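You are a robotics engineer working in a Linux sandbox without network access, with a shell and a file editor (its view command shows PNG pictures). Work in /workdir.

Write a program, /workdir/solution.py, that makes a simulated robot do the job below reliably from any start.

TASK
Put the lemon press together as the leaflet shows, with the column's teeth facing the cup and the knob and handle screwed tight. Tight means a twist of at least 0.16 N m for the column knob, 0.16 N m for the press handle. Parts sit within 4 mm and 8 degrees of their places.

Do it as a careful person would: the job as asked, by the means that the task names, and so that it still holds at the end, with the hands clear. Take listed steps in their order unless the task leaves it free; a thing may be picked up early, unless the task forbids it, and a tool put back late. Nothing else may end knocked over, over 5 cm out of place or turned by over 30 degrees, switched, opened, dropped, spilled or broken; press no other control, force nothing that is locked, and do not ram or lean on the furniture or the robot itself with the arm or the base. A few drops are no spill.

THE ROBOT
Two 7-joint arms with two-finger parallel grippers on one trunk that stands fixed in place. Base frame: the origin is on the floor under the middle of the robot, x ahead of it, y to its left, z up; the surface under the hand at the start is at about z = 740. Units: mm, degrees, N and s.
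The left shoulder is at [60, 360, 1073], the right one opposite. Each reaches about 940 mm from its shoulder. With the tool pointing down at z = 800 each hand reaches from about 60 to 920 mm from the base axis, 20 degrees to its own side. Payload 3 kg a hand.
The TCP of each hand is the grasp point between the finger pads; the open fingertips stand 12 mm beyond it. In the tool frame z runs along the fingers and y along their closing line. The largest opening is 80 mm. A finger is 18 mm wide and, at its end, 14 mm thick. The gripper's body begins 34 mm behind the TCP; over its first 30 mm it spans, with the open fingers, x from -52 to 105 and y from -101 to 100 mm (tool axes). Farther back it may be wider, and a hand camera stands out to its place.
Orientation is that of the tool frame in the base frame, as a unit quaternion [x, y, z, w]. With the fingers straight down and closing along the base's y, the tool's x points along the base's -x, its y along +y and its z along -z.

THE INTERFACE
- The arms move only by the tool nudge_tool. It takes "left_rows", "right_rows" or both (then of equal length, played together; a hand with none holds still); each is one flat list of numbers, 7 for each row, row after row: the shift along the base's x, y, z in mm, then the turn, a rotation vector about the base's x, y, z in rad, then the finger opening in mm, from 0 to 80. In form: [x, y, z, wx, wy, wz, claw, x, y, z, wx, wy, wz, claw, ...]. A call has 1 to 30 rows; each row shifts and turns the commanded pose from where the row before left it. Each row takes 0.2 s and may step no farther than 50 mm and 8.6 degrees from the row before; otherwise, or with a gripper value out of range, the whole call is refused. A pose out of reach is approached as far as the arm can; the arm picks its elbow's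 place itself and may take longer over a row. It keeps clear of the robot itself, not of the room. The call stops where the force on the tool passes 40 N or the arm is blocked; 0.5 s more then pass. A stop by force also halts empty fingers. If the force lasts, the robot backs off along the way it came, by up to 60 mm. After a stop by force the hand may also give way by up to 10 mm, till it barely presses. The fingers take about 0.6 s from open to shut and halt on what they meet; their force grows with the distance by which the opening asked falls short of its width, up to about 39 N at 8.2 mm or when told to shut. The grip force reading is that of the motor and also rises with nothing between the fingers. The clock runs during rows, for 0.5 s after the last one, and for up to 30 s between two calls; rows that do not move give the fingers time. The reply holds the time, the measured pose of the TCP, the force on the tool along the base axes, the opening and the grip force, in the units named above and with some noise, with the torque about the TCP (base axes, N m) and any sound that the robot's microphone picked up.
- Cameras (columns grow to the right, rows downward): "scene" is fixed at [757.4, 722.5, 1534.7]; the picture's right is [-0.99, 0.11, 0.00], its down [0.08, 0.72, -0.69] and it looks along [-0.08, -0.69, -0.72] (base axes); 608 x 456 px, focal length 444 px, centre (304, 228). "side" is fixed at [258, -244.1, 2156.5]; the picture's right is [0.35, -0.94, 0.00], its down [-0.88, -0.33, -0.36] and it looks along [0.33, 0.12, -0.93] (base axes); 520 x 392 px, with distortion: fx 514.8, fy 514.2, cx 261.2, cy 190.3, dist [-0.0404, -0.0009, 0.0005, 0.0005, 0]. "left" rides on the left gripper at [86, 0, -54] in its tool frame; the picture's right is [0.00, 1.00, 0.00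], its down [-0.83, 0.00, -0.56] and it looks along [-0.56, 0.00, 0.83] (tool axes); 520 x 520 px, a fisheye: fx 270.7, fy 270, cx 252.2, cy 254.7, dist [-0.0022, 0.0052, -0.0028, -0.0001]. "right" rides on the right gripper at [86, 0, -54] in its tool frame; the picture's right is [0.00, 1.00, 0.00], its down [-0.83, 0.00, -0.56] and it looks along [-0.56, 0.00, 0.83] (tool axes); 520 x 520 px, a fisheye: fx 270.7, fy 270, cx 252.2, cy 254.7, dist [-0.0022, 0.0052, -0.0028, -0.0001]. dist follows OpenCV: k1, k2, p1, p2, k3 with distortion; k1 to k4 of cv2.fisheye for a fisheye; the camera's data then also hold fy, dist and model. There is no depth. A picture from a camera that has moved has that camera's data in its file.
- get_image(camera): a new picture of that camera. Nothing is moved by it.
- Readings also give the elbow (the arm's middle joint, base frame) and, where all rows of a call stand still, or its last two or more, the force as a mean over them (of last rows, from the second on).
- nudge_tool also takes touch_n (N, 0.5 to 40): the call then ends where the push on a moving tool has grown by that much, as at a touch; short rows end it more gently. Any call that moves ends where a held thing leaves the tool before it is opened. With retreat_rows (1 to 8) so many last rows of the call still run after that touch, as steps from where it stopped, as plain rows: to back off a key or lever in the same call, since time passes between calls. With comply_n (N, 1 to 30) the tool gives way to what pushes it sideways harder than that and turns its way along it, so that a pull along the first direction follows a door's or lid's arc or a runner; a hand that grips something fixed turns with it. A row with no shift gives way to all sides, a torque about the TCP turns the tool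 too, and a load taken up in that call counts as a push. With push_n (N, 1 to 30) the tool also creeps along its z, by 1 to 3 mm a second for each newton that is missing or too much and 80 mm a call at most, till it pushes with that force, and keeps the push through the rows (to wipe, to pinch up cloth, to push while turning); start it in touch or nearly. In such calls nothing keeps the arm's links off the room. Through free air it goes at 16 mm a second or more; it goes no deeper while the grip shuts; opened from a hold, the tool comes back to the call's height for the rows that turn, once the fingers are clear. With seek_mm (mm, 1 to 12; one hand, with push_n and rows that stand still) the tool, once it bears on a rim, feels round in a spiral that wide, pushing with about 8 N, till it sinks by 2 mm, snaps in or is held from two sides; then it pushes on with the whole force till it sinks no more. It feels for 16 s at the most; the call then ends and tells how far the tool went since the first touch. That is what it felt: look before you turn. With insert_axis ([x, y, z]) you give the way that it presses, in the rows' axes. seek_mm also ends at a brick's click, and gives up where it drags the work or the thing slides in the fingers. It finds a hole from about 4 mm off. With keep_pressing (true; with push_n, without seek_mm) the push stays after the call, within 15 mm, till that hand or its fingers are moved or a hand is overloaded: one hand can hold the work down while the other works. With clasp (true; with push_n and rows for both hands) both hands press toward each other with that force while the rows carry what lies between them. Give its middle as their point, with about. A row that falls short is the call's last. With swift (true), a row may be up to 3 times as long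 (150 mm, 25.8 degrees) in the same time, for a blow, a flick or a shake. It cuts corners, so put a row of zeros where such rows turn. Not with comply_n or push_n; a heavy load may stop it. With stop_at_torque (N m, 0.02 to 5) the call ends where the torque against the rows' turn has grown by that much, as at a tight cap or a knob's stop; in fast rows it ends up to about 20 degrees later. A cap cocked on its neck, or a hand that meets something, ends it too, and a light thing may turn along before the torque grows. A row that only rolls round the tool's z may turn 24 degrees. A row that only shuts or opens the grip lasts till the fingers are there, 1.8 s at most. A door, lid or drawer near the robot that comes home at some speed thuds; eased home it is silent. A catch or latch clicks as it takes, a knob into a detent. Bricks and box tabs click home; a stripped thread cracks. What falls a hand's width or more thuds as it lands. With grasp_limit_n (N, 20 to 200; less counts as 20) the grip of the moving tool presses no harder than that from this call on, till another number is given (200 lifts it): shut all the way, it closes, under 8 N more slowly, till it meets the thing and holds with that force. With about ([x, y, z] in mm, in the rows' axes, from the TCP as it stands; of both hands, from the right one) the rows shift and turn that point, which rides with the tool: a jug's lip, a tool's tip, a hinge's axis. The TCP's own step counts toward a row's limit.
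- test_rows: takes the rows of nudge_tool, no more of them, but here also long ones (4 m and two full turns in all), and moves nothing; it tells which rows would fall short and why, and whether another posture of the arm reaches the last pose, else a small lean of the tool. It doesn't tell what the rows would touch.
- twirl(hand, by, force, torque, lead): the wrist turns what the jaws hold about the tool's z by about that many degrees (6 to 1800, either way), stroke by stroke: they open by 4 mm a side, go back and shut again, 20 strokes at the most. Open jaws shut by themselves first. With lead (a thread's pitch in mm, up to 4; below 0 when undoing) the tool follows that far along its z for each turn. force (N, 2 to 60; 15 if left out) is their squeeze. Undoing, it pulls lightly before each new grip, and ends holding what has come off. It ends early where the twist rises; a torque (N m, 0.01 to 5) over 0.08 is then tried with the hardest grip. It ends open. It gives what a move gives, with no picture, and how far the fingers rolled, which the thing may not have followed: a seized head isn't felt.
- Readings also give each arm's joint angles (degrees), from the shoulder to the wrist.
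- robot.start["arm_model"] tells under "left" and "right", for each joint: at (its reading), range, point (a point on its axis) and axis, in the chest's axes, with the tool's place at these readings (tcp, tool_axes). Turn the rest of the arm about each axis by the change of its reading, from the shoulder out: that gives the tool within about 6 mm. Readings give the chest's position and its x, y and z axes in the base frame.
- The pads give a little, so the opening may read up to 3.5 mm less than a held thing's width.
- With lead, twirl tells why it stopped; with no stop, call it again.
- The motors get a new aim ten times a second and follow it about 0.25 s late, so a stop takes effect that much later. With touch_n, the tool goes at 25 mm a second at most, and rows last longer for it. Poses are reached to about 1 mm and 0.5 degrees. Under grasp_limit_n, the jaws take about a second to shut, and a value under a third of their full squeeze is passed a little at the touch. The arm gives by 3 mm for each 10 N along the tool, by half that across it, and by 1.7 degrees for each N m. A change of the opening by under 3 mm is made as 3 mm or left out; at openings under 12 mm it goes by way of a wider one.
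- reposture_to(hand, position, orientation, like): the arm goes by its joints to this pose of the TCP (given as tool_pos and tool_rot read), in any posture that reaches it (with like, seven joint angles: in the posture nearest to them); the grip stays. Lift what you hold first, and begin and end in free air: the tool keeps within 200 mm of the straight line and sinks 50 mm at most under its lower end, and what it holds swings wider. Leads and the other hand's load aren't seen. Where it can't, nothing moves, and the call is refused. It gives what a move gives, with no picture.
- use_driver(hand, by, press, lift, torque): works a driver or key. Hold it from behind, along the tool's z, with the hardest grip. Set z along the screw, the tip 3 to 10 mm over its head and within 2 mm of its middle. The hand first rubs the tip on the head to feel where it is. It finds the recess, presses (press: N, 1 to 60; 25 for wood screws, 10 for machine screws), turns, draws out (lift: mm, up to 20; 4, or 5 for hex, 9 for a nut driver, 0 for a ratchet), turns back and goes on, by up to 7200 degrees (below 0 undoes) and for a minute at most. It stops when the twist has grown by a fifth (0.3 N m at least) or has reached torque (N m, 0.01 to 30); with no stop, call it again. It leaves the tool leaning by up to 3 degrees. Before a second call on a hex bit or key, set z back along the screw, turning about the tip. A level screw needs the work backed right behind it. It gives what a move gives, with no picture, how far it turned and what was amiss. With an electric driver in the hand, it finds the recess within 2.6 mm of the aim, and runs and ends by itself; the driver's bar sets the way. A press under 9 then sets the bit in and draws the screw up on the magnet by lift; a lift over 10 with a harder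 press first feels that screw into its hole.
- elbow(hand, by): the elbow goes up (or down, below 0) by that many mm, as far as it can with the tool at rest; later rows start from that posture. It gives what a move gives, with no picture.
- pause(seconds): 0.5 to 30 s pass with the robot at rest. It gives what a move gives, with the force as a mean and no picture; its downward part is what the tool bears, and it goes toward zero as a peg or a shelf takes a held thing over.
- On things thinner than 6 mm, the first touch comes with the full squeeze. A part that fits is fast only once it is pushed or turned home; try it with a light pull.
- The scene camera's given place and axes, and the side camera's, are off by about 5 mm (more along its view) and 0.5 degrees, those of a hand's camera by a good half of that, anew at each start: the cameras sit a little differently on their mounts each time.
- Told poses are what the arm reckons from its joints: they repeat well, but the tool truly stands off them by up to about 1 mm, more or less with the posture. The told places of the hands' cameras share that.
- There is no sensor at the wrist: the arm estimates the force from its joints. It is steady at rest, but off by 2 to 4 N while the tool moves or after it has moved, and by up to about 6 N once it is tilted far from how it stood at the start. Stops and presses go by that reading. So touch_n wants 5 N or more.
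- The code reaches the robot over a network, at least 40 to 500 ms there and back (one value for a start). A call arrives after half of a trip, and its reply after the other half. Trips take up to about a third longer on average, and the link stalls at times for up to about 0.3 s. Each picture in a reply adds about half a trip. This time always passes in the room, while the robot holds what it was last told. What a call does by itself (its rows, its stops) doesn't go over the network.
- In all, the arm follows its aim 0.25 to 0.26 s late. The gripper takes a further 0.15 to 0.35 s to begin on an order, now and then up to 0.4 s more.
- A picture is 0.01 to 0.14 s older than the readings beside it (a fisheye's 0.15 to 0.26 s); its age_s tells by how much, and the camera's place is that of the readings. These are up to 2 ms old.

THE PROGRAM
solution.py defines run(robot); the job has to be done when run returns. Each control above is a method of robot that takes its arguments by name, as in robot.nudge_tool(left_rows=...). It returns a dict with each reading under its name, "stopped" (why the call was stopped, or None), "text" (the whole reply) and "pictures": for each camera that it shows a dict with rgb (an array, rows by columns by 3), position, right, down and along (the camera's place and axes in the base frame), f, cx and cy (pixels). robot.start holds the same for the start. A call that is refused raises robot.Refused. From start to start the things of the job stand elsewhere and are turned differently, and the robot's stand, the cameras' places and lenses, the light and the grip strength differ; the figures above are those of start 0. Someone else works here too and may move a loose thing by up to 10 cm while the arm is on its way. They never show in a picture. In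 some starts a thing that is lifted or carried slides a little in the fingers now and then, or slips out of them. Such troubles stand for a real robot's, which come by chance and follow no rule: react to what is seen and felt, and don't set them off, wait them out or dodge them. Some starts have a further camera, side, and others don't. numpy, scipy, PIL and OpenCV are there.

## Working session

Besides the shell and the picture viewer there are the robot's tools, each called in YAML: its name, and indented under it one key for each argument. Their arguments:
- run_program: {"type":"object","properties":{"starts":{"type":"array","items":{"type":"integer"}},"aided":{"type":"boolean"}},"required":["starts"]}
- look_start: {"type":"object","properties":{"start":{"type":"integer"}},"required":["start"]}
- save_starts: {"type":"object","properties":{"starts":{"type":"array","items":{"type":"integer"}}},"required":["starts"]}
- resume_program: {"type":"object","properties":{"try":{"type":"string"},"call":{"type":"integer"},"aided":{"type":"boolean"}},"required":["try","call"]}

Start 0 reads:
clock: 0.0
left_tool_pos: [606.0, 313.4, 1031.7]
left_tool_rot: [0.0, 1.0, 0.0, 0.0]
left_wrist_force: [0.0, 0.0, 0.0]
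left_torque: [0.0, 0.0, 0.0]
left_finger_gap: 80.1
left_grip_force: 0.1
left_joint angles: [5.1, 2.4, -0.2, 121.6, 0.0, 55.9, 4.9]
left_elbow: [155.0, 352.0, 1385.0]
right_tool_pos: [626.1, -242.1, 1057.2]
right_tool_rot: [0.0, 1.0, 0.0, 0.0]
right_wrist_force: [0.0, 0.0, 0.0]
right_torque: [0.0, 0.0, 0.0]
right_finger_gap: 80.1
right_grip_force: 0.1
right_joint angles: [7.1, 5.9, 4.8, 113.2, -0.6, 60.9, 12.2]
right_elbow: [172.9, -338.8, 1379.2]
chest position: [-0.0, -0.1, 1073.1]
chest axes: [[1.0, 0.0, 0.0], [0.0, 1.0, 0.0], [0.0, 0.0, 1.0]]
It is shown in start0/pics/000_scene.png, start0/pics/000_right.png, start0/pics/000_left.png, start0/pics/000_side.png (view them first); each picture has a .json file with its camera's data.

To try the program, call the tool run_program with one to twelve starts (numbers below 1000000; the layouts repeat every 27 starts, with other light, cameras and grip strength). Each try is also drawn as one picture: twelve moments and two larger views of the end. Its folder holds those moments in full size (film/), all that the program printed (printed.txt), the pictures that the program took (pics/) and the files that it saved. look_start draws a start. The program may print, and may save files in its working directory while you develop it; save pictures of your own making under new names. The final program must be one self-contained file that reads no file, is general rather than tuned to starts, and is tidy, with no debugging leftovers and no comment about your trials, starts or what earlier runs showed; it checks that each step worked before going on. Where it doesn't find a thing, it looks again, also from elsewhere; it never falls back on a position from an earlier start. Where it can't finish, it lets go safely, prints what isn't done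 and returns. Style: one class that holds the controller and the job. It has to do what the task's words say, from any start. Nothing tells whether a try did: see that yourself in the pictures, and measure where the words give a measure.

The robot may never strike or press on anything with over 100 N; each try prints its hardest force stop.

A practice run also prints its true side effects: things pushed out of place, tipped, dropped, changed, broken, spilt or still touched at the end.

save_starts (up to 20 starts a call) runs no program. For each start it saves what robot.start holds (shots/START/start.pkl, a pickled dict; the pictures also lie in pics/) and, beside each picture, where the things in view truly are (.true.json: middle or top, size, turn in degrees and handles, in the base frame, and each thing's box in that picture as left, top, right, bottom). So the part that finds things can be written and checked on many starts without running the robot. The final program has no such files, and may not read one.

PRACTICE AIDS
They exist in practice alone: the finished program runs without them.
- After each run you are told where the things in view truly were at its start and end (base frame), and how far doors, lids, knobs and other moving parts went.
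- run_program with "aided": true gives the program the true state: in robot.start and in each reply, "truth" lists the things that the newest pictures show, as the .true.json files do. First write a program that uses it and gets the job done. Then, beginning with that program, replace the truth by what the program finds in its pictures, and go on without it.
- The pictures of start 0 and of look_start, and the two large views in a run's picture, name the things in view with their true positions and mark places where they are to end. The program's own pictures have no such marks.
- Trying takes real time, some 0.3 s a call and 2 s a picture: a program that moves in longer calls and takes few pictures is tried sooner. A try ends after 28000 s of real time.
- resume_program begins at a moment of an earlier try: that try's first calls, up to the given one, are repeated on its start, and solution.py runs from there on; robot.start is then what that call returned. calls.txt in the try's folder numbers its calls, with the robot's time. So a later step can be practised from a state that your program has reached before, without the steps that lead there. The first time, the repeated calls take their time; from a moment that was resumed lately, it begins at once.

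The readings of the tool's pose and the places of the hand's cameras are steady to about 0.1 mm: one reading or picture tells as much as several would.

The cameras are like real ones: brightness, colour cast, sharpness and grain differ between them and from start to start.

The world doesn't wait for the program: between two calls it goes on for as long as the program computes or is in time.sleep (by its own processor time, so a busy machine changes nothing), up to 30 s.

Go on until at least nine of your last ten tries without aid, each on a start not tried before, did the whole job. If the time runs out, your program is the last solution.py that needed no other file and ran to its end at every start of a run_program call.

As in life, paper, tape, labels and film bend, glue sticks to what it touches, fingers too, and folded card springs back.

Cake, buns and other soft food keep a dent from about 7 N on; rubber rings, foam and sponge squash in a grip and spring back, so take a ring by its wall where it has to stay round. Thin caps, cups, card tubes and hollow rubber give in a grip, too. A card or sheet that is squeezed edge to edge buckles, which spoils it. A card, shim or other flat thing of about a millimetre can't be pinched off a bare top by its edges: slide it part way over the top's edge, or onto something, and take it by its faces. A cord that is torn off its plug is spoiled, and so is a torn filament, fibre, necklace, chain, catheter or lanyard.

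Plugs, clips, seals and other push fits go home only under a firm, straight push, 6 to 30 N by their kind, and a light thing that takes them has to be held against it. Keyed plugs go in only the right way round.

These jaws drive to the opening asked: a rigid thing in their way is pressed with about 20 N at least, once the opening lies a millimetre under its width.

```bash
cd /workdir; ls -laR . | head -50; cat start0/pics/*.json; nproc; free -g; python3 -V; pip list 2>/dev/null
```

```text
.:
total 16
drwxr-xr-x  4 agent agent 4096 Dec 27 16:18 .
drwxr-xr-x 22 root  root  4096 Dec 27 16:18 ..
drwxr-xr-x  2 agent agent 4096 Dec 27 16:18 pics
drwxr-xr-x  3 agent agent 4096 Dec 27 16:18 start0

./pics:
total 8
drwxr-xr-x 2 agent agent 4096 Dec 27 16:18 .
drwxr-xr-x 4 agent agent 4096 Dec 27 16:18 ..

./start0:
total 12
drwxr-xr-x 3 agent agent 4096 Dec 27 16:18 .
drwxr-xr-x 4 agent agent 4096 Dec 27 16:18 ..
drwxr-xr-x 2 agent agent 4096 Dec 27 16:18 pics

./start0/pics:
total 1320
drwxr-xr-x 2 agent agent   4096 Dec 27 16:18 .
drwxr-xr-x 3 agent agent   4096 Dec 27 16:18 ..
-rw-r--r-- 1 agent agent    272 Jan  1  1970 000_left.json
-rw-r--r-- 1 agent agent 346480 Jan  1  1970 000_left.png
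-rw-r--r-- 1 agent agent    274 Jan  1  1970 000_right.json
-rw-r--r-- 1 agent agent 354843 Jan  1  1970 000_right.png
-rw-r--r-- 1 agent agent    193 Jan  1  1970 000_scene.json
-rw-r--r-- 1 agent agent 339057 Jan  1  1970 000_scene.png
-rw-r--r-- 1 agent agent    276 Jan  1  1970 000_side.json
-rw-r--r-- 1 agent agent 280239 Jan  1  1970 000_side.png
{"position": [519.3, 312.9, 1086.4], "right": [0.0017, 1.0, 0.0007], "down": [0.8262, -0.0017, 0.5635], "along": [0.5635, -0.0004, -0.8262], "f": 270.7, "cx": 252.2, "cy": 254.7, "fy": 270.0, "dist": [-0.0022, 0.0052, -0.0028, -0.0001], "model": "fisheye", "age_s": 0.208}{"position": [539.9, -242.2, 1111.5], "right": [0.0019, 1.0, -0.0001], "down": [0.8267, -0.0015, 0.5627], "along": [0.5627, -0.0012, -0.8267], "f": 270.7, "cx": 252.2, "cy": 254.7, "fy": 270.0, "dist": [-0.0022, 0.0052, -0.0028, -0.0001], "model": "fisheye", "age_s": 0.176}{"position": [757.4, 722.5, 1534.7], "right": [-0.9937, 0.1123, 0.0], "down": [0.0808, 0.7154, -0.694], "along": [-0.0779, -0.6896, -0.72], "f": 443.6, "cx": 304.0, "cy": 228.0, "age_s": 0.026}{"position": [258.0, -244.1, 2156.5], "right": [0.3478, -0.9376, 0.0], "down": [-0.8765, -0.3252, -0.3551], "along": [0.3329, 0.1235, -0.9348], "f": 514.8, "cx": 261.2, "cy": 190.3, "fy": 514.2, "dist": [-0.0404, -0.0009, 0.0005, 0.0005, 0], "model": "radial", "age_s": 0.029}2
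               total        used        free      shared  buff/cache   available
Mem:               3           0           3           0           0           3
Swap:              0           0           0
Python 3.13.15
```

View /workdir/start0/pics/000_scene.png

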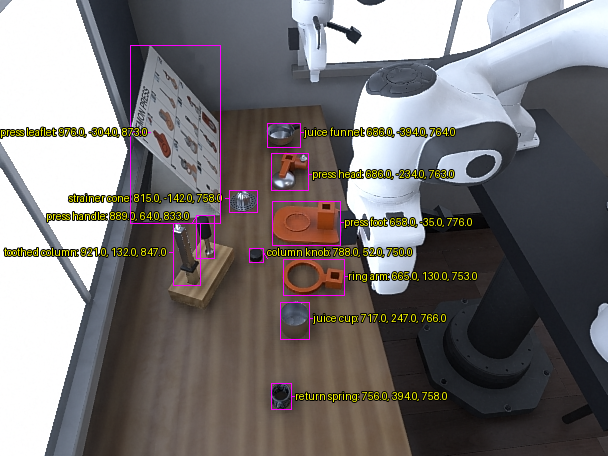

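View /workdir/start0/pics/000_right.png

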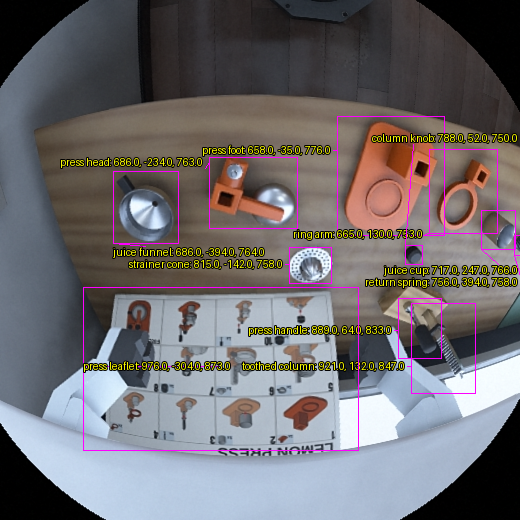

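View /workdir/start0/pics/000_left.png

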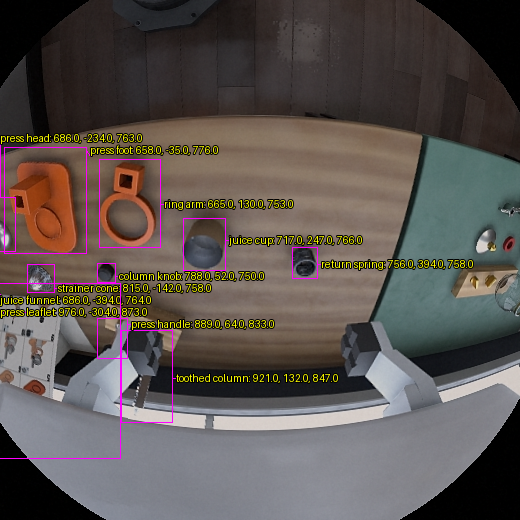

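View /workdir/start0/pics/000_side.png

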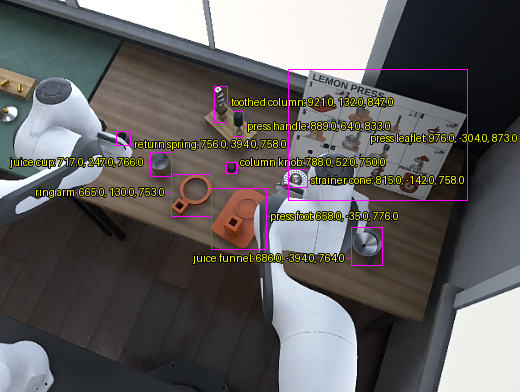

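save_starts:
  starts: [0,1,2,3,4,5,6,7,8,9,10,11,12,13]

```text
shots/0: start.pkl, pics/000_scene.true.json, pics/000_right.true.json, pics/000_left.true.json, pics/000_side.true.json
shots/1: start.pkl, pics/000_scene.true.json, pics/000_right.true.json, pics/000_left.true.json, pics/000_side.true.json
shots/2: start.pkl, pics/000_scene.true.json, pics/000_right.true.json, pics/000_left.true.json, pics/000_side.true.json
shots/3: start.pkl, pics/000_scene.true.json, pics/000_right.true.json, pics/000_left.true.json, pics/000_side.true.json
shots/4: start.pkl, pics/000_scene.true.json, pics/000_right.true.json, pics/000_left.true.json, pics/000_side.true.json
shots/5: start.pkl, pics/000_scene.true.json, pics/000_right.true.json, pics/000_left.true.json, pics/000_side.true.json
shots/6: start.pkl, pics/000_scene.true.json, pics/000_right.true.json, pics/000_left.true.json, pics/000_side.true.json
shots/7: start.pkl, pics/000_scene.true.json, pics/000_right.true.json, pics/000_left.true.json, pics/000_side.true.json
shots/8: start.pkl, pics/000_scene.true.json, pics/000_right.true.json, pics/000_left.true.json, pics/000_side.true.json
shots/9: start.pkl, pics/000_scene.true.json, pics/000_right.true.json, pics/000_left.true.json, pics/000_side.true.json
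shots/10: start.pkl, pics/000_scene.true.json, pics/000_right.true.json, pics/000_left.true.json, pics/000_side.true.json
shots/11: start.pkl, pics/000_scene.true.json, pics/000_right.true.json, pics/000_left.true.json, pics/000_side.true.json
shots/12: start.pkl, pics/000_scene.true.json, pics/000_right.true.json, pics/000_left.true.json, pics/000_side.true.json
shots/13: start.pkl, pics/000_scene.true.json, pics/000_right.true.json, pics/000_left.true.json, pics/000_side.true.json
```

look_start:
  start: 1

```text
clock: 0.0
left_tool_pos: [624.3, 298.6, 1011.9]
left_tool_rot: [0.0, 1.0, 0.0, -0.002]
left_wrist_force: [0.0, 0.0, 0.0]
left_torque: [0.0, 0.0, 0.0]
left_finger_gap: 80.1
left_grip_force: 0.0
left_joint angles: [5.4, 7.0, 0.8, 118.8, -0.1, 54.4, 6.3]
left_elbow: [180.0, 346.9, 1377.0]
right_tool_pos: [488.7, -183.7, 1063.5]
right_tool_rot: [0.0, 1.0, 0.0, 0.0]
right_wrist_force: [0.0, 0.0, 0.0]
right_torque: [0.0, 0.0, 0.0]
right_finger_gap: 80.1
right_grip_force: 0.0
right_joint angles: [13.8, -14.0, 8.2, 135.1, 2.3, 58.7, 20.5]
right_elbow: [59.9, -348.2, 1398.8]
chest position: [-0.0, 0.2, 1073.0]
chest axes: [[1.0, 0.0, 0.0], [0.0, 1.0, 0.0], [0.0, 0.0, 1.0]]
pictures: runs/002_start1/pics/000_scene.png, runs/002_start1/pics/000_right.png, runs/002_start1/pics/000_left.png, runs/002_start1/pics/000_side.png
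```

```bash
cd /workdir; cat shots/0/pics/000_scene.true.json; echo; python3 -c "
import pickle
d=pickle.load(open('shots/0/start.pkl','rb'))
for k,v in d.items():
    if k=='pictures':
        for c,p in v.items(): print(c,{a:(b if a!='rgb' else b.shape) for a,b in p.items()})
    else: print(k,repr(v))
"; python3 -c "
import cv2,scipy,numpy,PIL;print(cv2.__version__,scipy.__version__,numpy.__version__)
import importlib
for m in ['matplotlib','skimage','sklearn','torch','numba','mujoco']:
    try: importlib.import_module(m);print(m,'ok')
    except Exception as e: print(m,'no')
"; which gcc g++ cc
```

```text
{"time_s": 0.0, "things": [{"name": "press foot", "centre": [658.0, -35.0, 776.0], "size": [120.0, 170.0, 72.0], "yaw": 79.0, "tilt": 0, "foot_top_z": [740.0, 812.0], "box": [272, 201, 340, 245]}, {"name": "juice cup", "centre": [717.0, 247.0, 766.0], "size": [56.0, 55.0, 52.0], "yaw": 120.0, "tilt": 0, "foot_top_z": [740.0, 792.0], "box": [280, 302, 309, 339]}, {"name": "toothed column", "centre": [921.0, 132.0, 847.0], "size": [28.0, 28.0, 202.0], "yaw": -25.0, "tilt": 0, "foot_top_z": [746.0, 948.0], "box": [173, 223, 200, 285]}, {"name": "ring arm", "centre": [665.0, 130.0, 753.0], "size": [92.0, 134.0, 26.0], "yaw": 74.0, "tilt": 0, "foot_top_z": [740.0, 766.0], "box": [283, 259, 344, 295]}, {"name": "juice funnel", "centre": [686.0, -394.0, 764.0], "size": [105.0, 82.0, 48.0], "yaw": -154.0, "tilt": 0, "foot_top_z": [740.0, 788.0], "box": [267, 123, 300, 147]}, {"name": "strainer cone", "centre": [815.0, -142.0, 758.0], "size": [74.0, 74.0, 36.0], "yaw": 98.0, "tilt": 0, "foot_top_z": [740.0, 776.0], "box": [229, 190, 257, 212]}, {"name": "return spring", "centre": [756.0, 394.0, 758.0], "size": [36.0, 36.0, 36.0], "yaw": 61.0, "tilt": 0, "foot_top_z": [740.0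, 776.0], "box": [271, 383, 291, 409]}, {"name": "press head", "centre": [686.0, -234.0, 763.0], "size": [87.0, 123.0, 47.0], "yaw": 161.0, "tilt": 0, "foot_top_z": [740.0, 787.0], "box": [271, 153, 308, 190]}, {"name": "column knob", "centre": [788.0, 52.0, 750.0], "size": [30.0, 30.0, 20.0], "yaw": 87.0, "tilt": 0, "foot_top_z": [740.0, 760.0], "box": [249, 248, 263, 262]}, {"name": "press handle", "centre": [889.0, 64.0, 833.0], "size": [26.0, 26.0, 115.0], "yaw": -115.0, "tilt": 0, "foot_top_z": [776.0, 891.0], "box": [196, 215, 214, 258]}, {"name": "press leaflet", "centre": [976.0, -304.0, 873.0], "size": [420.0, 193.0, 265.0], "yaw": -88.0, "tilt": 0, "foot_top_z": [740.0, 1005.0], "box": [130, 45, 220, 223]}]}
stopped None
text 'clock: 0.0\nleft_tool_pos: [606.0, 313.4, 1031.7]\nleft_tool_rot: [0.0, 1.0, 0.0, 0.0]\nleft_wrist_force: [0.0, 0.0, 0.0]\nleft_torque: [0.0, 0.0, 0.0]\nleft_finger_gap: 80.1\nleft_grip_force: 0.1\nleft_joint angles: [5.1, 2.4, -0.2, 121.6, 0.0, 55.9, 4.9]\nleft_elbow: [155.0, 352.0, 1385.0]\nright_tool_pos: [626.1, -242.1, 1057.2]\nright_tool_rot: [0.0, 1.0, 0.0, 0.0]\nright_wrist_force: [0.0, 0.0, 0.0]\nright_torque: [0.0, 0.0, 0.0]\nright_finger_gap: 80.1\nright_grip_force: 0.1\nright_joint angles: [7.1, 5.9, 4.8, 113.2, -0.6, 60.9, 12.2]\nright_elbow: [172.9, -338.8, 1379.2]\nchest position: [-0.0, -0.1, 1073.1]\nchest axes: [[1.0, 0.0, 0.0], [0.0, 1.0, 0.0], [0.0, 0.0, 1.0]]'
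clock 0.0
left_tool_pos [606.0, 313.4, 1031.7]
left_tool_rot [0.0, 1.0, 0.0, 0.0]
left_wrist_force [0.0, 0.0, 0.0]
left_torque [0.0, 0.0, 0.0]
left_finger_gap 80.1
left_grip_force 0.1
left_joint angles [5.1, 2.4, -0.2, 121.6, 0.0, 55.9, 4.9]
left_elbow [155.0, 352.0, 1385.0]
right_tool_pos [626.1, -242.1, 1057.2]
right_tool_rot [0.0, 1.0, 0.0, 0.0]
right_wrist_force [0.0, 0.0, 0.0]
right_torque [0.0, 0.0, 0.0]
right_finger_gap 80.1
right_grip_force 0.1
right_joint angles [7.1, 5.9, 4.8, 113.2, -0.6, 60.9, 12.2]
right_elbow [172.9, -338.8, 1379.2]
chest position [-0.0, -0.1, 1073.1]
chest axes [[1.0, 0.0, 0.0], [0.0, 1.0, 0.0], [0.0, 0.0, 1.0]]
scene {'position': array([ 757.4,  722.5, 1534.7]), 'right': array([-0.9937,  0.1123,  0.    ]), 'down': array([ 0.0808,  0.7154, -0.694 ]), 'along': array([-0.0779, -0.6896, -0.72  ]), 'f': 443.6, 'cx': 304.0, 'cy': 228.0, 'age_s': 0.026, 'rgb': (456, 608, 3)}
right {'position': array([ 539.9, -242.2, 1111.5]), 'right': array([ 1.9e-03,  1.0e+00, -1.0e-04]), 'down': array([ 0.8267, -0.0015,  0.5627]), 'along': array([ 0.5627, -0.0012, -0.8267]), 'f': 270.7, 'cx': 252.2, 'cy': 254.7, 'fy': 270.0, 'dist': array([-0.0022,  0.0052, -0.0028, -0.0001]), 'model': 'fisheye', 'age_s': 0.176, 'rgb': (520, 520, 3)}
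left {'position': array([ 519.3,  312.9, 1086.4]), 'right': array([1.7e-03, 1.0e+00, 7.0e-04]), 'down': array([ 0.8262, -0.0017,  0.5635]), 'along': array([ 5.635e-01, -4.000e-04, -8.262e-01]), 'f': 270.7, 'cx': 252.2, 'cy': 254.7, 'fy': 270.0, 'dist': array([-0.0022,  0.0052, -0.0028, -0.0001]), 'model': 'fisheye', 'age_s': 0.208, 'rgb': (520, 520, 3)}
side {'position': array([ 258. , -244.1, 2156.5]), 'right': array([ 0.3478, -0.9376,  0.    ]), 'down': array([-0.8765, -0.3252, -0.3551]), 'along': array([ 0.3329,  0.1235, -0.9348]), 'f': 514.8, 'cx': 261.2, 'cy': 190.3, 'fy': 514.2, 'dist': array([-0.0404, -0.0009,  0.0005,  0.0005,  0.    ]), 'model': 'radial', 'age_s': 0.029, 'rgb': (392, 520, 3)}
arm_model {'left': {'at': [5.09, 2.4, -0.21, 121.64, -0.03, 55.93, 4.88], 'range': [[-164.0, 164.0], [-99.0, 99.0], [-164.0, 164.0], [6.0, 174.0], [-164.0, 164.0], [-33.0, 179.0], [-209.0, 119.0]], 'point': [[60.0, 360.0, 0.0], [60.0, 360.0, 0.0], [73.2, 358.8, 315.7], [155.3, 351.8, 312.3], [518.4, 320.8, 165.7], [518.4, 320.8, 165.7], [606.1, 313.4, 58.7]], 'axis': [[0.0, 0.0, -1.0], [0.0888, 0.9961, 0.0], [-0.0418, 0.0037, -0.9991], [0.0851, 0.9964, 0.0002], [-0.8256, 0.0704, 0.5598], [0.0854, 0.9963, 0.0006], [-0.0005, -0.0006, 1.0]], 'slides': [False, False, False, False, False, False, False], 'tcp': [606.2, 313.4, -41.3], 'tool_axes': [[-1.0, 0.0003, -0.0005], [0.0003, 1.0, 0.0006], [0.0005, 0.0006, -1.0]]}, 'right': {'at': [7.13, 5.93, 4.78, 113.2, -0.56, 60.88, 12.17], 'range': [[-164.0, 164.0], [-99.0, 99.0], [-164.0, 164.0], [6.0, 174.0], [-164.0, 164.0], [-33.0, 179.0], [-209.0, 119.0]], 'point': [[60.0, -360.0, 0.0], [60.0, -360.0, 0.0], [92.4, -355.9, 314.3], [172.7, -339.0, 305.8], [540.1, -260.7, 191.1], [540.1, -260.7, 191.1], [626.1, -242.1, 84.1]], 'axis':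 [[0.0, 0.0, 1.0], [-0.1241, 0.9923, 0.0], [0.1025, 0.0128, 0.9947], [-0.2059, 0.9785, 0.0086], [0.8541, 0.184, -0.4865], [-0.2106, 0.9776, 0.0], [0.0001, 0.0001, -1.0]], 'slides': [False, False, False, False, False, False, False], 'tcp': [626.1, -242.1, -15.9], 'tool_axes': [[-1.0, 0.0003, -0.0001], [0.0003, 1.0, 0.0001], [0.0001, 0.0001, -1.0]]}}
4.12.0 1.16.1 2.3.5
matplotlib no
skimage no
sklearn no
torch no
numba no
mujoco okwhich: no gcc in (/usr/local/sbin:/usr/local/bin:/usr/sbin:/usr/bin:/sbin:/bin)
which: no g++ in (/usr/local/sbin:/usr/local/bin:/usr/sbin:/usr/bin:/sbin:/bin)
which: no cc in (/usr/local/sbin:/usr/local/bin:/usr/sbin:/usr/bin:/sbin:/bin)
```

save_starts:
  starts: [14,15,16,17,18,19,20,21,22,23,24,25,26]

```text
shots/14: start.pkl, pics/000_scene.true.json, pics/000_right.true.json, pics/000_left.true.json, pics/000_side.true.json
shots/15: start.pkl, pics/000_scene.true.json, pics/000_right.true.json, pics/000_left.true.json, pics/000_side.true.json
shots/16: start.pkl, pics/000_scene.true.json, pics/000_right.true.json, pics/000_left.true.json, pics/000_side.true.json
shots/17: start.pkl, pics/000_scene.true.json, pics/000_right.true.json, pics/000_left.true.json, pics/000_side.true.json
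shots/18: start.pkl, pics/000_scene.true.json, pics/000_right.true.json, pics/000_left.true.json, pics/000_side.true.json
shots/19: start.pkl, pics/000_scene.true.json, pics/000_right.true.json, pics/000_left.true.json, pics/000_side.true.json
shots/20: start.pkl, pics/000_scene.true.json, pics/000_right.true.json, pics/000_left.true.json, pics/000_side.true.json
shots/21: start.pkl, pics/000_scene.true.json, pics/000_right.true.json, pics/000_left.true.json, pics/000_side.true.json
shots/22: start.pkl, pics/000_scene.true.json, pics/000_right.true.json, pics/000_left.true.json, pics/000_side.true.json
shots/23: start.pkl, pics/000_scene.true.json, pics/000_right.true.json, pics/000_left.true.json, pics/000_side.true.json
shots/24: start.pkl, pics/000_scene.true.json, pics/000_right.true.json, pics/000_left.true.json, pics/000_side.true.json
shots/25: start.pkl, pics/000_scene.true.json, pics/000_right.true.json, pics/000_left.true.json, pics/000_side.true.json
shots/26: start.pkl, pics/000_scene.true.json, pics/000_right.true.json, pics/000_left.true.json, pics/000_side.true.json
```

View /workdir/runs/002_start1/pics/000_scene.png

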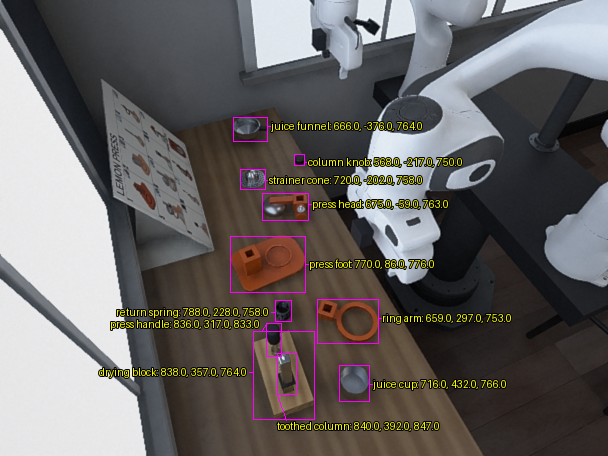

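```bash
cd /workdir; cat > tools_tab.py <<'E'
import json,glob,pickle
def truth(s):
    T={}
    for f in glob.glob(f'shots/{s}/pics/*.true.json'):
        for t in json.load(open(f))['things']: T[t['name']]=t
    return T
if __name__=='__main__':
  names=set()
  for s in range(27): names|=set(truth(s))
  for n in sorted(names):
    print(n)
    for s in range(27):
        t=truth(s).get(n)
        if t: print('  ',s,t['centre'],t['size'],t['yaw'],t['tilt'],t['foot_top_z'],{k:v for k,v in t.items() if k not in('name','centre','size','yaw','tilt','foot_top_z','box')} or '')
E
python3 tools_tab.py | sed 's/\.0//g' > tab.txt; cat tab.txt | head -330
```

```text
column knob
   0 [788, 52, 750] [30, 30, 20] 87 0 [740, 760] 
   1 [568, -217, 750] [30, 30, 20] -101 0 [740, 760] 
   2 [652, -113, 750] [30, 30, 20] -173 0 [740, 760] 
   3 [613, -265, 750] [30, 30, 20] 5 0 [740, 760] 
   4 [610, -147, 750] [30, 30, 20] -120 0 [740, 760] 
   5 [828, -305, 750] [30, 30, 20] -112 0 [740, 760] 
   6 [814, -330, 750] [30, 30, 20] 129 0 [740, 760] 
   7 [826, -255, 750] [30, 30, 20] -33 0 [740, 760] 
   8 [818, -377, 750] [30, 30, 20] -87 0 [740, 760] 
   9 [653, -112, 750] [30, 30, 20] 107 0 [740, 760] 
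   10 [698, -305, 750] [30, 30, 20] 73 0 [740, 760] 
   11 [818, -307, 750] [30, 30, 20] 71 0 [740, 760] 
   12 [725, -110, 750] [30, 30, 20] 113 0 [740, 760] 
   13 [793, -287, 750] [30, 30, 20] -90 0 [740, 760] 
   14 [811, -267, 750] [30, 30, 20] -94 0 [740, 760] 
   15 [593, 116, 750] [30, 30, 20] -21 0 [740, 760] 
   16 [661, -124, 750] [30, 30, 20] -117 0 [740, 760] 
   17 [683, -243, 750] [30, 30, 20] -57 0 [740, 760] 
   18 [789, -358, 750] [30, 30, 20] 92 0 [740, 760] 
   19 [609, -60, 750] [30, 30, 20] 116 0 [740, 760] 
   20 [578, -94, 750] [30, 30, 20] 86 0 [740, 760] 
   21 [634, -444, 750] [30, 30, 20] 0 0 [740, 760] 
   22 [629, -223, 750] [30, 30, 20] 138 0 [740, 760] 
   23 [759, -301, 750] [30, 30, 20] -161 0 [740, 760] 
   24 [722, -220, 750] [30, 30, 20] -72 0 [740, 760] 
   25 [817, -319, 750] [30, 30, 20] 23 0 [740, 760] 
   26 [651, -354, 750] [30, 30, 20] -136 0 [740, 760] 
drying block
   1 [838, 357, 764] [150, 80, 48] -93 0 [740, 788] 
   2 [788, 234, 764] [150, 80, 48] -80 0 [740, 788] 
   3 [815, 308, 764] [150, 80, 48] -68 0 [740, 788] 
   4 [765, 312, 764] [150, 80, 48] -102 0 [740, 788] 
   5 [886, 233, 764] [150, 80, 48] -85 0 [740, 788] 
   6 [889, 126, 764] [150, 80, 48] -79 0 [740, 788] 
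   7 [819, 230, 764] [150, 80, 48] -104 0 [740, 788] 
   9 [801, 232, 764] [150, 80, 48] -96 0 [740, 788] 
   10 [802, 346, 764] [150, 80, 48] -92 0 [740, 788] 
   11 [788, 319, 764] [150, 80, 48] -70 0 [740, 788] 
   12 [776, 260, 764] [150, 80, 48] -83 0 [740, 788] 
   13 [784, 237, 764] [150, 80, 48] -98 0 [740, 788] 
   14 [879, 339, 764] [150, 80, 48] -55 0 [740, 788] 
   16 [892, 204, 764] [150, 80, 48] -119 0 [740, 788] 
   17 [786, 293, 764] [150, 80, 48] -95 0 [740, 788] 
   18 [813, 331, 764] [150, 80, 48] -90 0 [740, 788] 
   20 [884, 208, 764] [150, 80, 48] -83 0 [740, 788] 
   21 [799, 281, 764] [150, 80, 48] -76 0 [740, 788] 
   22 [804, 358, 764] [150, 80, 48] -99 0 [740, 788] 
   25 [771, 206, 764] [150, 80, 48] -102 0 [740, 788] 
   26 [835, 331, 764] [150, 80, 48] -103 0 [740, 788] 
fountain lid
   8 [715, 780, 758] [58, 58, 37] -90 0 [740, 777] 
juice cup
   0 [717, 247, 766] [56, 55, 52] 120 0 [740, 792] 
   1 [716, 432, 766] [56, 55, 52] 133 0 [740, 792] 
   2 [720, 401, 766] [56, 55, 52] 66 0 [740, 792] 
   3 [658, 459, 766] [56, 55, 52] 132 0 [740, 792] 
   4 [701, 474, 766] [56, 55, 52] 77 0 [740, 792] 
   5 [716, 322, 766] [56, 55, 52] 99 0 [740, 792] 
   6 [616, 390, 766] [56, 55, 52] -130 0 [740, 792] 
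   7 [933, 304, 766] [56, 55, 52] 79 0 [740, 792] 
   8 [839, 419, 766] [56, 55, 52] 62 0 [740, 792] 
   9 [635, -15, 766] [56, 55, 52] -6 0 [740, 792] 
   10 [678, 440, 766] [56, 55, 52] 104 0 [740, 792] 
   11 [725, 501, 766] [56, 55, 52] 86 0 [740, 792] 
   12 [893, 206, 766] [56, 55, 52] 26 0 [740, 792] 
   13 [915, 216, 766] [56, 55, 52] 153 0 [740, 792] 
   14 [814, 487, 766] [56, 55, 52] 170 0 [740, 792] 
   15 [802, 472, 766] [56, 55, 52] 58 0 [740, 792] 
   16 [827, 407, 766] [56, 55, 52] 22 0 [740, 792] 
   17 [646, 465, 766] [56, 55, 52] -146 0 [740, 792] 
   18 [801, 505, 766] [56, 55, 52] 54 0 [740, 792] 
   19 [717, 510, 766] [56, 55, 52] 21 0 [740, 792] 
   20 [624, 420, 766] [56, 55, 52] 75 0 [740, 792] 
   21 [625, 435, 766] [56, 55, 52] 109 0 [740, 792] 
   22 [919, 387, 766] [56, 55, 52] -31 0 [740, 792] 
   23 [745, 462, 766] [56, 55, 52] -81 0 [740, 792] 
   24 [618, 342, 766] [56, 55, 52] -110 0 [740, 792] 
   25 [575, 376, 766] [56, 55, 52] -2 0 [740, 792] 
   26 [685, 423, 766] [56, 55, 52] 171 0 [740, 792] 
juice funnel
   0 [686, -394, 764] [105, 82, 48] -154 0 [740, 788] 
   1 [666, -376, 764] [105, 82, 48] 150 0 [740, 788] 
   2 [723, -384, 764] [105, 82, 48] -80 0 [740, 788] 
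   3 [719, -317, 764] [105, 82, 48] -50 0 [740, 788] 
   4 [678, -299, 764] [105, 82, 48] 152 0 [740, 788] 
   5 [646, -416, 764] [105, 82, 48] 24 0 [740, 788] 
   6 [668, -392, 764] [105, 82, 48] -58 0 [740, 788] 
   7 [768, -383, 764] [105, 82, 48] -84 0 [740, 788] 
   8 [679, -381, 764] [105, 82, 48] 18 0 [740, 788] 
   9 [802, -331, 764] [105, 82, 48] -146 0 [740, 788] 
   10 [728, -156, 764] [105, 82, 48] -3 0 [740, 788] 
   11 [667, -337, 764] [105, 82, 48] 154 0 [740, 788] 
   12 [660, -370, 764] [105, 82, 48] -3 0 [740, 788] 
   13 [657, -393, 764] [105, 82, 48] -101 0 [740, 788] 
   14 [688, -341, 764] [105, 82, 48] -148 0 [740, 788] 
   15 [641, -291, 764] [105, 82, 48] 37 0 [740, 788] 
   16 [663, -433, 764] [105, 82, 48] -25 0 [740, 788] 
   17 [692, -388, 764] [105, 82, 48] 70 0 [740, 788] 
   18 [642, -288, 764] [105, 82, 48] 84 0 [740, 788] 
   19 [763, -333, 764] [105, 82, 48] 7 0 [740, 788] 
   20 [704, -297, 764] [105, 82, 48] 165 0 [740, 788] 
   21 [736, -497, 764] [105, 82, 48] -39 0 [740, 788] 
   22 [699, -330, 764] [105, 82, 48] 141 0 [740, 788] 
   23 [642, -358, 764] [105, 82, 48] 98 0 [740, 788] 
   24 [704, -313, 764] [105, 82, 48] 25 0 [740, 788] 
   25 [717, -430, 764] [105, 82, 48] 32 0 [740, 788] 
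   26 [775, -360, 764] [105, 82, 48] 47 0 [740, 788] 
press foot
   0 [658, -35, 776] [120, 170, 72] 79 0 [740, 812] 
   1 [770, 86, 776] [120, 170, 72] -86 0 [740, 812] 
   2 [696, 22, 776] [120, 170, 72] 17 0 [740, 812] 
   3 [709, 59, 776] [120, 170, 72] -106 0 [740, 812] 
   4 [690, 76, 776] [120, 170, 72] -27 0 [740, 812] 
   5 [715, -33, 776] [120, 170, 72] -93 0 [740, 812] 
   6 [702, -1, 776] [120, 170, 72] -103 0 [740, 812] 
   7 [725, 9, 776] [120, 170, 72] -2 0 [740, 812] 
   8 [658, 16, 776] [120, 170, 72] -144 0 [740, 812] 
   9 [866, 55, 776] [120, 170, 72] 108 0 [740, 812] 
   10 [916, 148, 776] [120, 170, 72] 109 0 [740, 812] 
   11 [774, -19, 776] [120, 170, 72] -93 0 [740, 812] 
   12 [701, 13, 776] [120, 170, 72] 88 0 [740, 812] 
   13 [704, 13, 776] [120, 170, 72] 98 0 [740, 812] 
   14 [736, 68, 776] [120, 170, 72] -90 0 [740, 812] 
   15 [912, 135, 776] [120, 170, 72] 94 0 [740, 812] 
   16 [733, -21, 776] [120, 170, 72] -92 0 [740, 812] 
   17 [720, 50, 776] [120, 170, 72] -88 0 [740, 812] 
   18 [757, 133, 776] [120, 170, 72] -62 0 [740, 812] 
   19 [706, 72, 776] [120, 170, 72] 68 0 [740, 812] 
   20 [727, 48, 776] [120, 170, 72] -91 0 [740, 812] 
   21 [665, -23, 776] [120, 170, 72] 97 0 [740, 812] 
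   22 [696, 68, 776] [120, 170, 72] -98 0 [740, 812] 
   23 [709, -20, 776] [120, 170, 72] -86 0 [740, 812] 
   24 [754, 83, 776] [120, 170, 72] -92 0 [740, 812] 
   25 [756, 7, 776] [120, 170, 72] -62 0 [740, 812] 
   26 [745, 80, 776] [120, 170, 72] -90 0 [740, 812] 
press handle
   0 [889, 64, 833] [26, 26, 115] -115 0 [776, 891] 
   1 [836, 317, 833] [26, 26, 115] -93 0 [776, 891] 
   2 [795, 194, 833] [26, 26, 115] -80 0 [776, 891] 
   3 [830, 271, 833] [26, 26, 115] -68 0 [776, 891] 
   4 [756, 273, 833] [26, 26, 115] -102 0 [776, 891] 
   5 [889, 193, 833] [26, 26, 115] -85 0 [776, 891] 
   6 [896, 87, 833] [26, 26, 115] -79 0 [776, 891] 
   7 [809, 191, 833] [26, 26, 115] -104 0 [776, 891] 
   8 [827, 201, 833] [26, 26, 115] -110 0 [776, 891] 
   9 [797, 193, 833] [26, 26, 115] -96 0 [776, 891] 
   10 [800, 306, 833] [26, 26, 115] -92 0 [776, 891] 
   11 [801, 282, 833] [26, 26, 115] -70 0 [776, 891] 
   12 [780, 220, 833] [26, 26, 115] -83 0 [776, 891] 
   13 [778, 198, 833] [26, 26, 115] -98 0 [776, 891] 
   14 [903, 306, 833] [26, 26, 115] -55 0 [776, 891] 
   15 [805, 290, 833] [26, 26, 115] -90 0 [776, 891] 
   16 [872, 168, 833] [26, 26, 115] -119 0 [776, 891] 
   17 [782, 253, 833] [26, 26, 115] -95 0 [776, 891] 
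   18 [813, 291, 833] [26, 26, 115] -90 0 [776, 891] 
   19 [764, 255, 833] [26, 26, 115] -98 0 [776, 891] 
   20 [888, 169, 833] [26, 26, 115] -83 0 [776, 891] 
   21 [809, 242, 833] [26, 26, 115] -76 0 [776, 891] 
   22 [798, 319, 833] [26, 26, 115] -99 0 [776, 891] 
   23 [945, 161, 833] [26, 26, 115] -71 0 [776, 891] 
   24 [941, 192, 833] [26, 26, 115] -81 0 [776, 891] 
   25 [763, 167, 833] [26, 26, 115] -102 0 [776, 891] 
   26 [826, 292, 833] [26, 26, 115] -103 0 [776, 891] 
press head
   0 [686, -234, 763] [87, 123, 47] 161 0 [740, 787] 
   1 [675, -59, 763] [87, 123, 47] 72 0 [740, 787] 
   2 [641, -209, 763] [87, 123, 47] -97 0 [740, 787] 
   3 [656, -149, 763] [87, 123, 47] 168 0 [740, 787] 
   4 [745, -109, 763] [87, 123, 47] 109 0 [740, 787] 
   5 [681, -275, 763] [87, 123, 47] 99 0 [740, 787] 
   6 [648, -174, 763] [87, 123, 47] -89 0 [740, 787] 
   7 [633, -165, 763] [87, 123, 47] -171 0 [740, 787] 
   8 [648, -185, 763] [87, 123, 47] -69 0 [740, 787] 
   9 [629, -351, 763] [87, 123, 47] -22 0 [740, 787] 
   10 [597, -55, 763] [87, 123, 47] -177 0 [740, 787] 
   11 [704, -179, 763] [87, 123, 47] -159 0 [740, 787] 
   12 [699, -216, 763] [87, 123, 47] 78 0 [740, 787] 
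   13 [657, -215, 763] [87, 123, 47] 176 0 [740, 787] 
   14 [693, -138, 763] [87, 123, 47] 123 0 [740, 787] 
   15 [716, -31, 763] [87, 123, 47] -164 0 [740, 787] 
   16 [745, -246, 763] [87, 123, 47] -17 0 [740, 787] 
   17 [643, -112, 763] [87, 123, 47] -25 0 [740, 787] 
   18 [671, -69, 763] [87, 123, 47] 43 0 [740, 787] 
   19 [786, -112, 763] [87, 123, 47] 86 0 [740, 787] 
   20 [679, -133, 763] [87, 123, 47] -6 0 [740, 787] 
   21 [759, -236, 763] [87, 123, 47] 138 0 [740, 787] 
   22 [693, -113, 763] [87, 123, 47] -86 0 [740, 787] 
   23 [616, -208, 763] [87, 123, 47] -87 0 [740, 787] 
   24 [701, -132, 763] [87, 123, 47] 96 0 [740, 787] 
   25 [653, -200, 763] [87, 123, 47] -106 0 [740, 787] 
   26 [662, -156, 763] [87, 123, 47] 179 0 [740, 787] 
press leaflet
   0 [976, -304, 873] [420, 193, 265] -88 0 [740, 1005] 
   3 [966, -229, 873] [420, 193, 265] -89 0 [740, 1005] 
   6 [972, -294, 873] [420, 193, 265] -88 0 [740, 1005] 
   7 [979, -291, 873] [420, 193, 265] -90 0 [740, 1005] 
   12 [984, -280, 873] [420, 193, 265] -90 0 [740, 1005] 
   14 [970, -158, 873] [420, 193, 265] -90 0 [740, 1005] 
   15 [984, -180, 873] [420, 193, 265] -90 0 [740, 1005] 
   16 [959, -242, 873] [420, 193, 265] -88 0 [740, 1005] 
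   19 [984, -180, 873] [420, 193, 265] -90 0 [740, 1005] 
   20 [967, -230, 873] [420, 193, 265] -90 0 [740, 1005] 
   22 [981, -203, 873] [420, 193, 265] -91 0 [740, 1005] 
   24 [924, -232, 873] [420, 193, 265] -94 0 [740, 1005] 
return spring
   0 [756, 394, 758] [36, 36, 36] 61 0 [740, 776] 
   1 [788, 228, 758] [36, 36, 36] 22 0 [740, 776] 
   2 [839, 93, 758] [36, 36, 36] 30 0 [740, 776] 
   3 [826, 180, 758] [36, 36, 36] -72 0 [740, 776] 
   4 [866, 346, 758] [36, 36, 36] 80 0 [740, 776] 
   5 [642, 315, 758] [36, 36, 36] -139 0 [740, 776] 
   6 [737, 383, 758] [36, 36, 36] -85 0 [740, 776] 
   7 [910, 98, 758] [36, 36, 36] 107 0 [740, 776] 
   8 [822, 98, 758] [36, 36, 36] 18 0 [740, 776] 
   9 [661, 338, 758] [36, 36, 36] 136 0 [740, 776] 
   10 [693, -18, 758] [36, 36, 36] -140 0 [740, 776] 
   11 [616, -52, 758] [36, 36, 36] 63 0 [740, 776] 
   12 [871, -9, 758] [36, 36, 36] 169 0 [740, 776] 
   13 [731, 373, 758] [36, 36, 36] -38 0 [740, 776] 
   14 [755, 196, 758] [36, 36, 36] 34 0 [740, 776] 
   15 [652, 162, 758] [36, 36, 36] -12 0 [740, 776] 
   16 [586, 338, 758] [36, 36, 36] -70 0 [740, 776] 
   17 [910, 203, 758] [36, 36, 36] 68 0 [740, 776] 
   18 [920, 312, 758] [36, 36, 36] 54 0 [740, 776] 
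   19 [904, 280, 758] [36, 36, 36] -49 0 [740, 776] 
   20 [781, 160, 758] [36, 36, 36] 6 0 [740, 776] 
   21 [809, -68, 758] [36, 36, 36] 139 0 [740, 776] 
   22 [763, 198, 758] [36, 36, 36] -127 0 [740, 776] 
   23 [829, 343, 758] [36, 36, 36] -139 0 [740, 776] 
   24 [746, 280, 758] [36, 36, 36] 42 0 [740, 776] 
   25 [837, 361, 758] [36, 36, 36] 80 0 [740, 776] 
   26 [903, 193, 758] [36, 36, 36] 26 0 [740, 776] 
ring arm
   0 [665, 130, 753] [92, 134, 26] 74 0 [740, 766] 
   1 [659, 297, 753] [92, 134, 26] -132 0 [740, 766] 
   2 [631, 222, 753] [92, 134, 26] 118 0 [740, 766] 
   3 [623, 293, 753] [92, 134, 26] 25 0 [740, 766] 
   4 [626, 312, 753] [92, 134, 26] 92 0 [740, 766] 
   5 [673, 141, 753] [92, 134, 26] -19 0 [740, 766] 
   6 [695, 236, 753] [92, 134, 26] -52 0 [740, 766] 
   7 [659, 268, 753] [92, 134, 26] -148 0 [740, 766] 
   8 [712, 236, 753] [92, 134, 26] -3 0 [740, 766] 
   9 [645, 204, 753] [92, 134, 26] 74 0 [740, 766] 
   10 [653, 226, 753] [92, 134, 26] -172 0 [740, 766] 
   11 [637, 292, 753] [92, 134, 26] 156 0 [740, 766] 
   12 [637, 270, 753] [92, 134, 26] -153 0 [740, 766] 
   13 [649, 204, 753] [92, 134, 26] -18 0 [740, 766] 
   14 [685, 313, 753] [92, 134, 26] -82 0 [740, 766] 
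   15 [670, 281, 753] [92, 134, 26] 101 0 [740, 766] 
   16 [710, 227, 753] [92, 134, 26] 81 0 [740, 766] 
   17 [652, 227, 753] [92, 134, 26] -159 0 [740, 766] 
   18 [673, 356, 753] [92, 134, 26] 96 0 [740, 766] 
   19 [635, 280, 753] [92, 134, 26] -160 0 [740, 766] 
   20 [651, 212, 753] [92, 134, 26] -34 0 [740, 766] 
   21 [625, 170, 753] [92, 134, 26] 127 0 [740, 766] 
   22 [645, 264, 753] [92, 134, 26] 95 0 [740, 766] 
   23 [738, 191, 753] [92, 134, 26] 34 0 [740, 766] 
   24 [803, 421, 753] [92, 134, 26] 110 0 [740, 766] 
   25 [619, 222, 753] [92, 134, 26] 130 0 [740, 766] 
   26 [648, 280, 753] [92, 134, 26] 131 0 [740, 766] 
strainer cone
   0 [815, -142, 758] [74, 74, 36] 98 0 [740, 776] 
   1 [720, -202, 758] [74, 74, 36] -55 0 [740, 776] 
   2 [773, -224, 758] [74, 74, 36] -63 0 [740, 776] 
   3 [779, -137, 758] [74, 74, 36] -138 0 [740, 776] 
   4 [883, 117, 758] [74, 74, 36] -36 0 [740, 776] 
   5 [808, -194, 758] [74, 74, 36] 78 0 [740, 776] 
   6 [767, -198, 758] [74, 74, 36] -175 0 [740, 776] 
   7 [798, -156, 758] [74, 74, 36] -1 0 [740, 776] 
   8 [805, -176, 758] [74, 74, 36] -150 0 [740, 776] 
   9 [759, -133, 758] [74, 74, 36] 69 0 [740, 776] 
   10 [785, -28, 758] [74, 74, 36] 1 0 [740, 776] 
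   11 [903, 132, 758] [74, 74, 36] 2 0 [740, 776] 
   12 [791, -374, 758] [74, 74, 36] 13 0 [740, 776] 
   13 [783, -132, 758] [74, 74, 36] 9 0 [740, 776] 
   14 [900, 184, 758] [74, 74, 36] -177 0 [740, 776] 
   15 [774, -235, 758] [74, 74, 36] 13 0 [740, 776] 
   16 [796, -435, 758] [74, 74, 36] 91 0 [740, 776] 
   17 [782, -140, 758] [74, 74, 36] 73 0 [740, 776] 
   18 [810, -73, 758] [74, 74, 36] -22 0 [740, 776] 
   19 [894, 125, 758] [74, 74, 36] 31 0 [740, 776] 
   20 [791, -170, 758] [74, 74, 36] -99 0 [740, 776] 
   21 [838, 102, 758] [74, 74, 36] -81 0 [740, 776] 
   22 [820, -193, 758] [74, 74, 36] 100 0 [740, 776] 
   23 [750, -184, 758] [74, 74, 36] -18 0 [740, 776] 
   24 [635, 235, 758] [74, 74, 36] 33 0 [740, 776] 
   25 [780, -243, 758] [74, 74, 36] -175 0 [740, 776] 
   26 [809, -55, 758] [74, 74, 36] 121 0 [740, 776] 
tap arm
   8 [630, 880, 750] [189, 30, 20] -82 0 [740, 760] 
toothed column
   0 [921, 132, 847] [28, 28, 202] -25 0 [746, 948] 
   1 [840, 392, 847] [28, 28, 202] -3 0 [746, 948] 
   2 [782, 268, 847] [28, 28, 202] 10 0 [746, 948] 
   3 [802, 340, 847] [28, 28, 202] 22 0 [746, 948] 
   4 [772, 346, 847] [28, 28, 202] -12 0 [746, 948] 
   5 [882, 268, 847] [28, 28, 202] 5 0 [746, 948] 
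   6 [882, 161, 847] [28, 28, 202] 11 0 [746, 948] 
   7 [827, 264, 847] [28, 28, 202] -14 0 [746, 948] 
   8 [852, 272, 847] [28, 28, 202] -20 0 [746, 948] 
   9 [805, 267, 847] [28, 28, 202] -6 0 [746, 948] 
   10 [803, 381, 847] [28, 28, 202] -2 0 [746, 948] 
   11 [776, 352, 847] [28, 28, 202] 20 0 [746, 948] 
   12 [771, 294, 847] [28, 28, 202] 7 0 [746, 948] 
   13 [789, 272, 847] [28, 28, 202] -8 0 [746, 948] 
   14 [859, 368, 847] [28, 28, 202] 35 0 [746, 948] 
   15 [805, 365, 847] [28, 28, 202] 0 0 [746, 948] 
   16 [909, 234, 847] [28, 28, 202] -29 0 [746, 948] 
   17 [789, 328, 847] [28, 28, 202] -5 0 [746, 948] 
   18 [813, 366, 847] [28, 28, 202] 0 0 [746, 948] 
   19 [775, 330, 847] [28, 28, 202] -8 0 [746, 948] 
   20 [879, 243, 847] [28, 28, 202] 7 0 [746, 948] 
   21 [790, 315, 847] [28, 28, 202] 14 0 [746, 948] 
   22 [809, 393, 847] [28, 28, 202] -9 0 [746, 948] 
   23 [921, 232, 847] [28, 28, 202] 19 0 [746, 948] 
   24 [929, 266, 847] [28, 28, 202] 9 0 [746, 948] 
   25 [778, 240, 847] [28, 28, 202] -12 0 [746, 948] 
   26 [843, 365, 847] [28, 28, 202] -13 0 [746, 948] 
```

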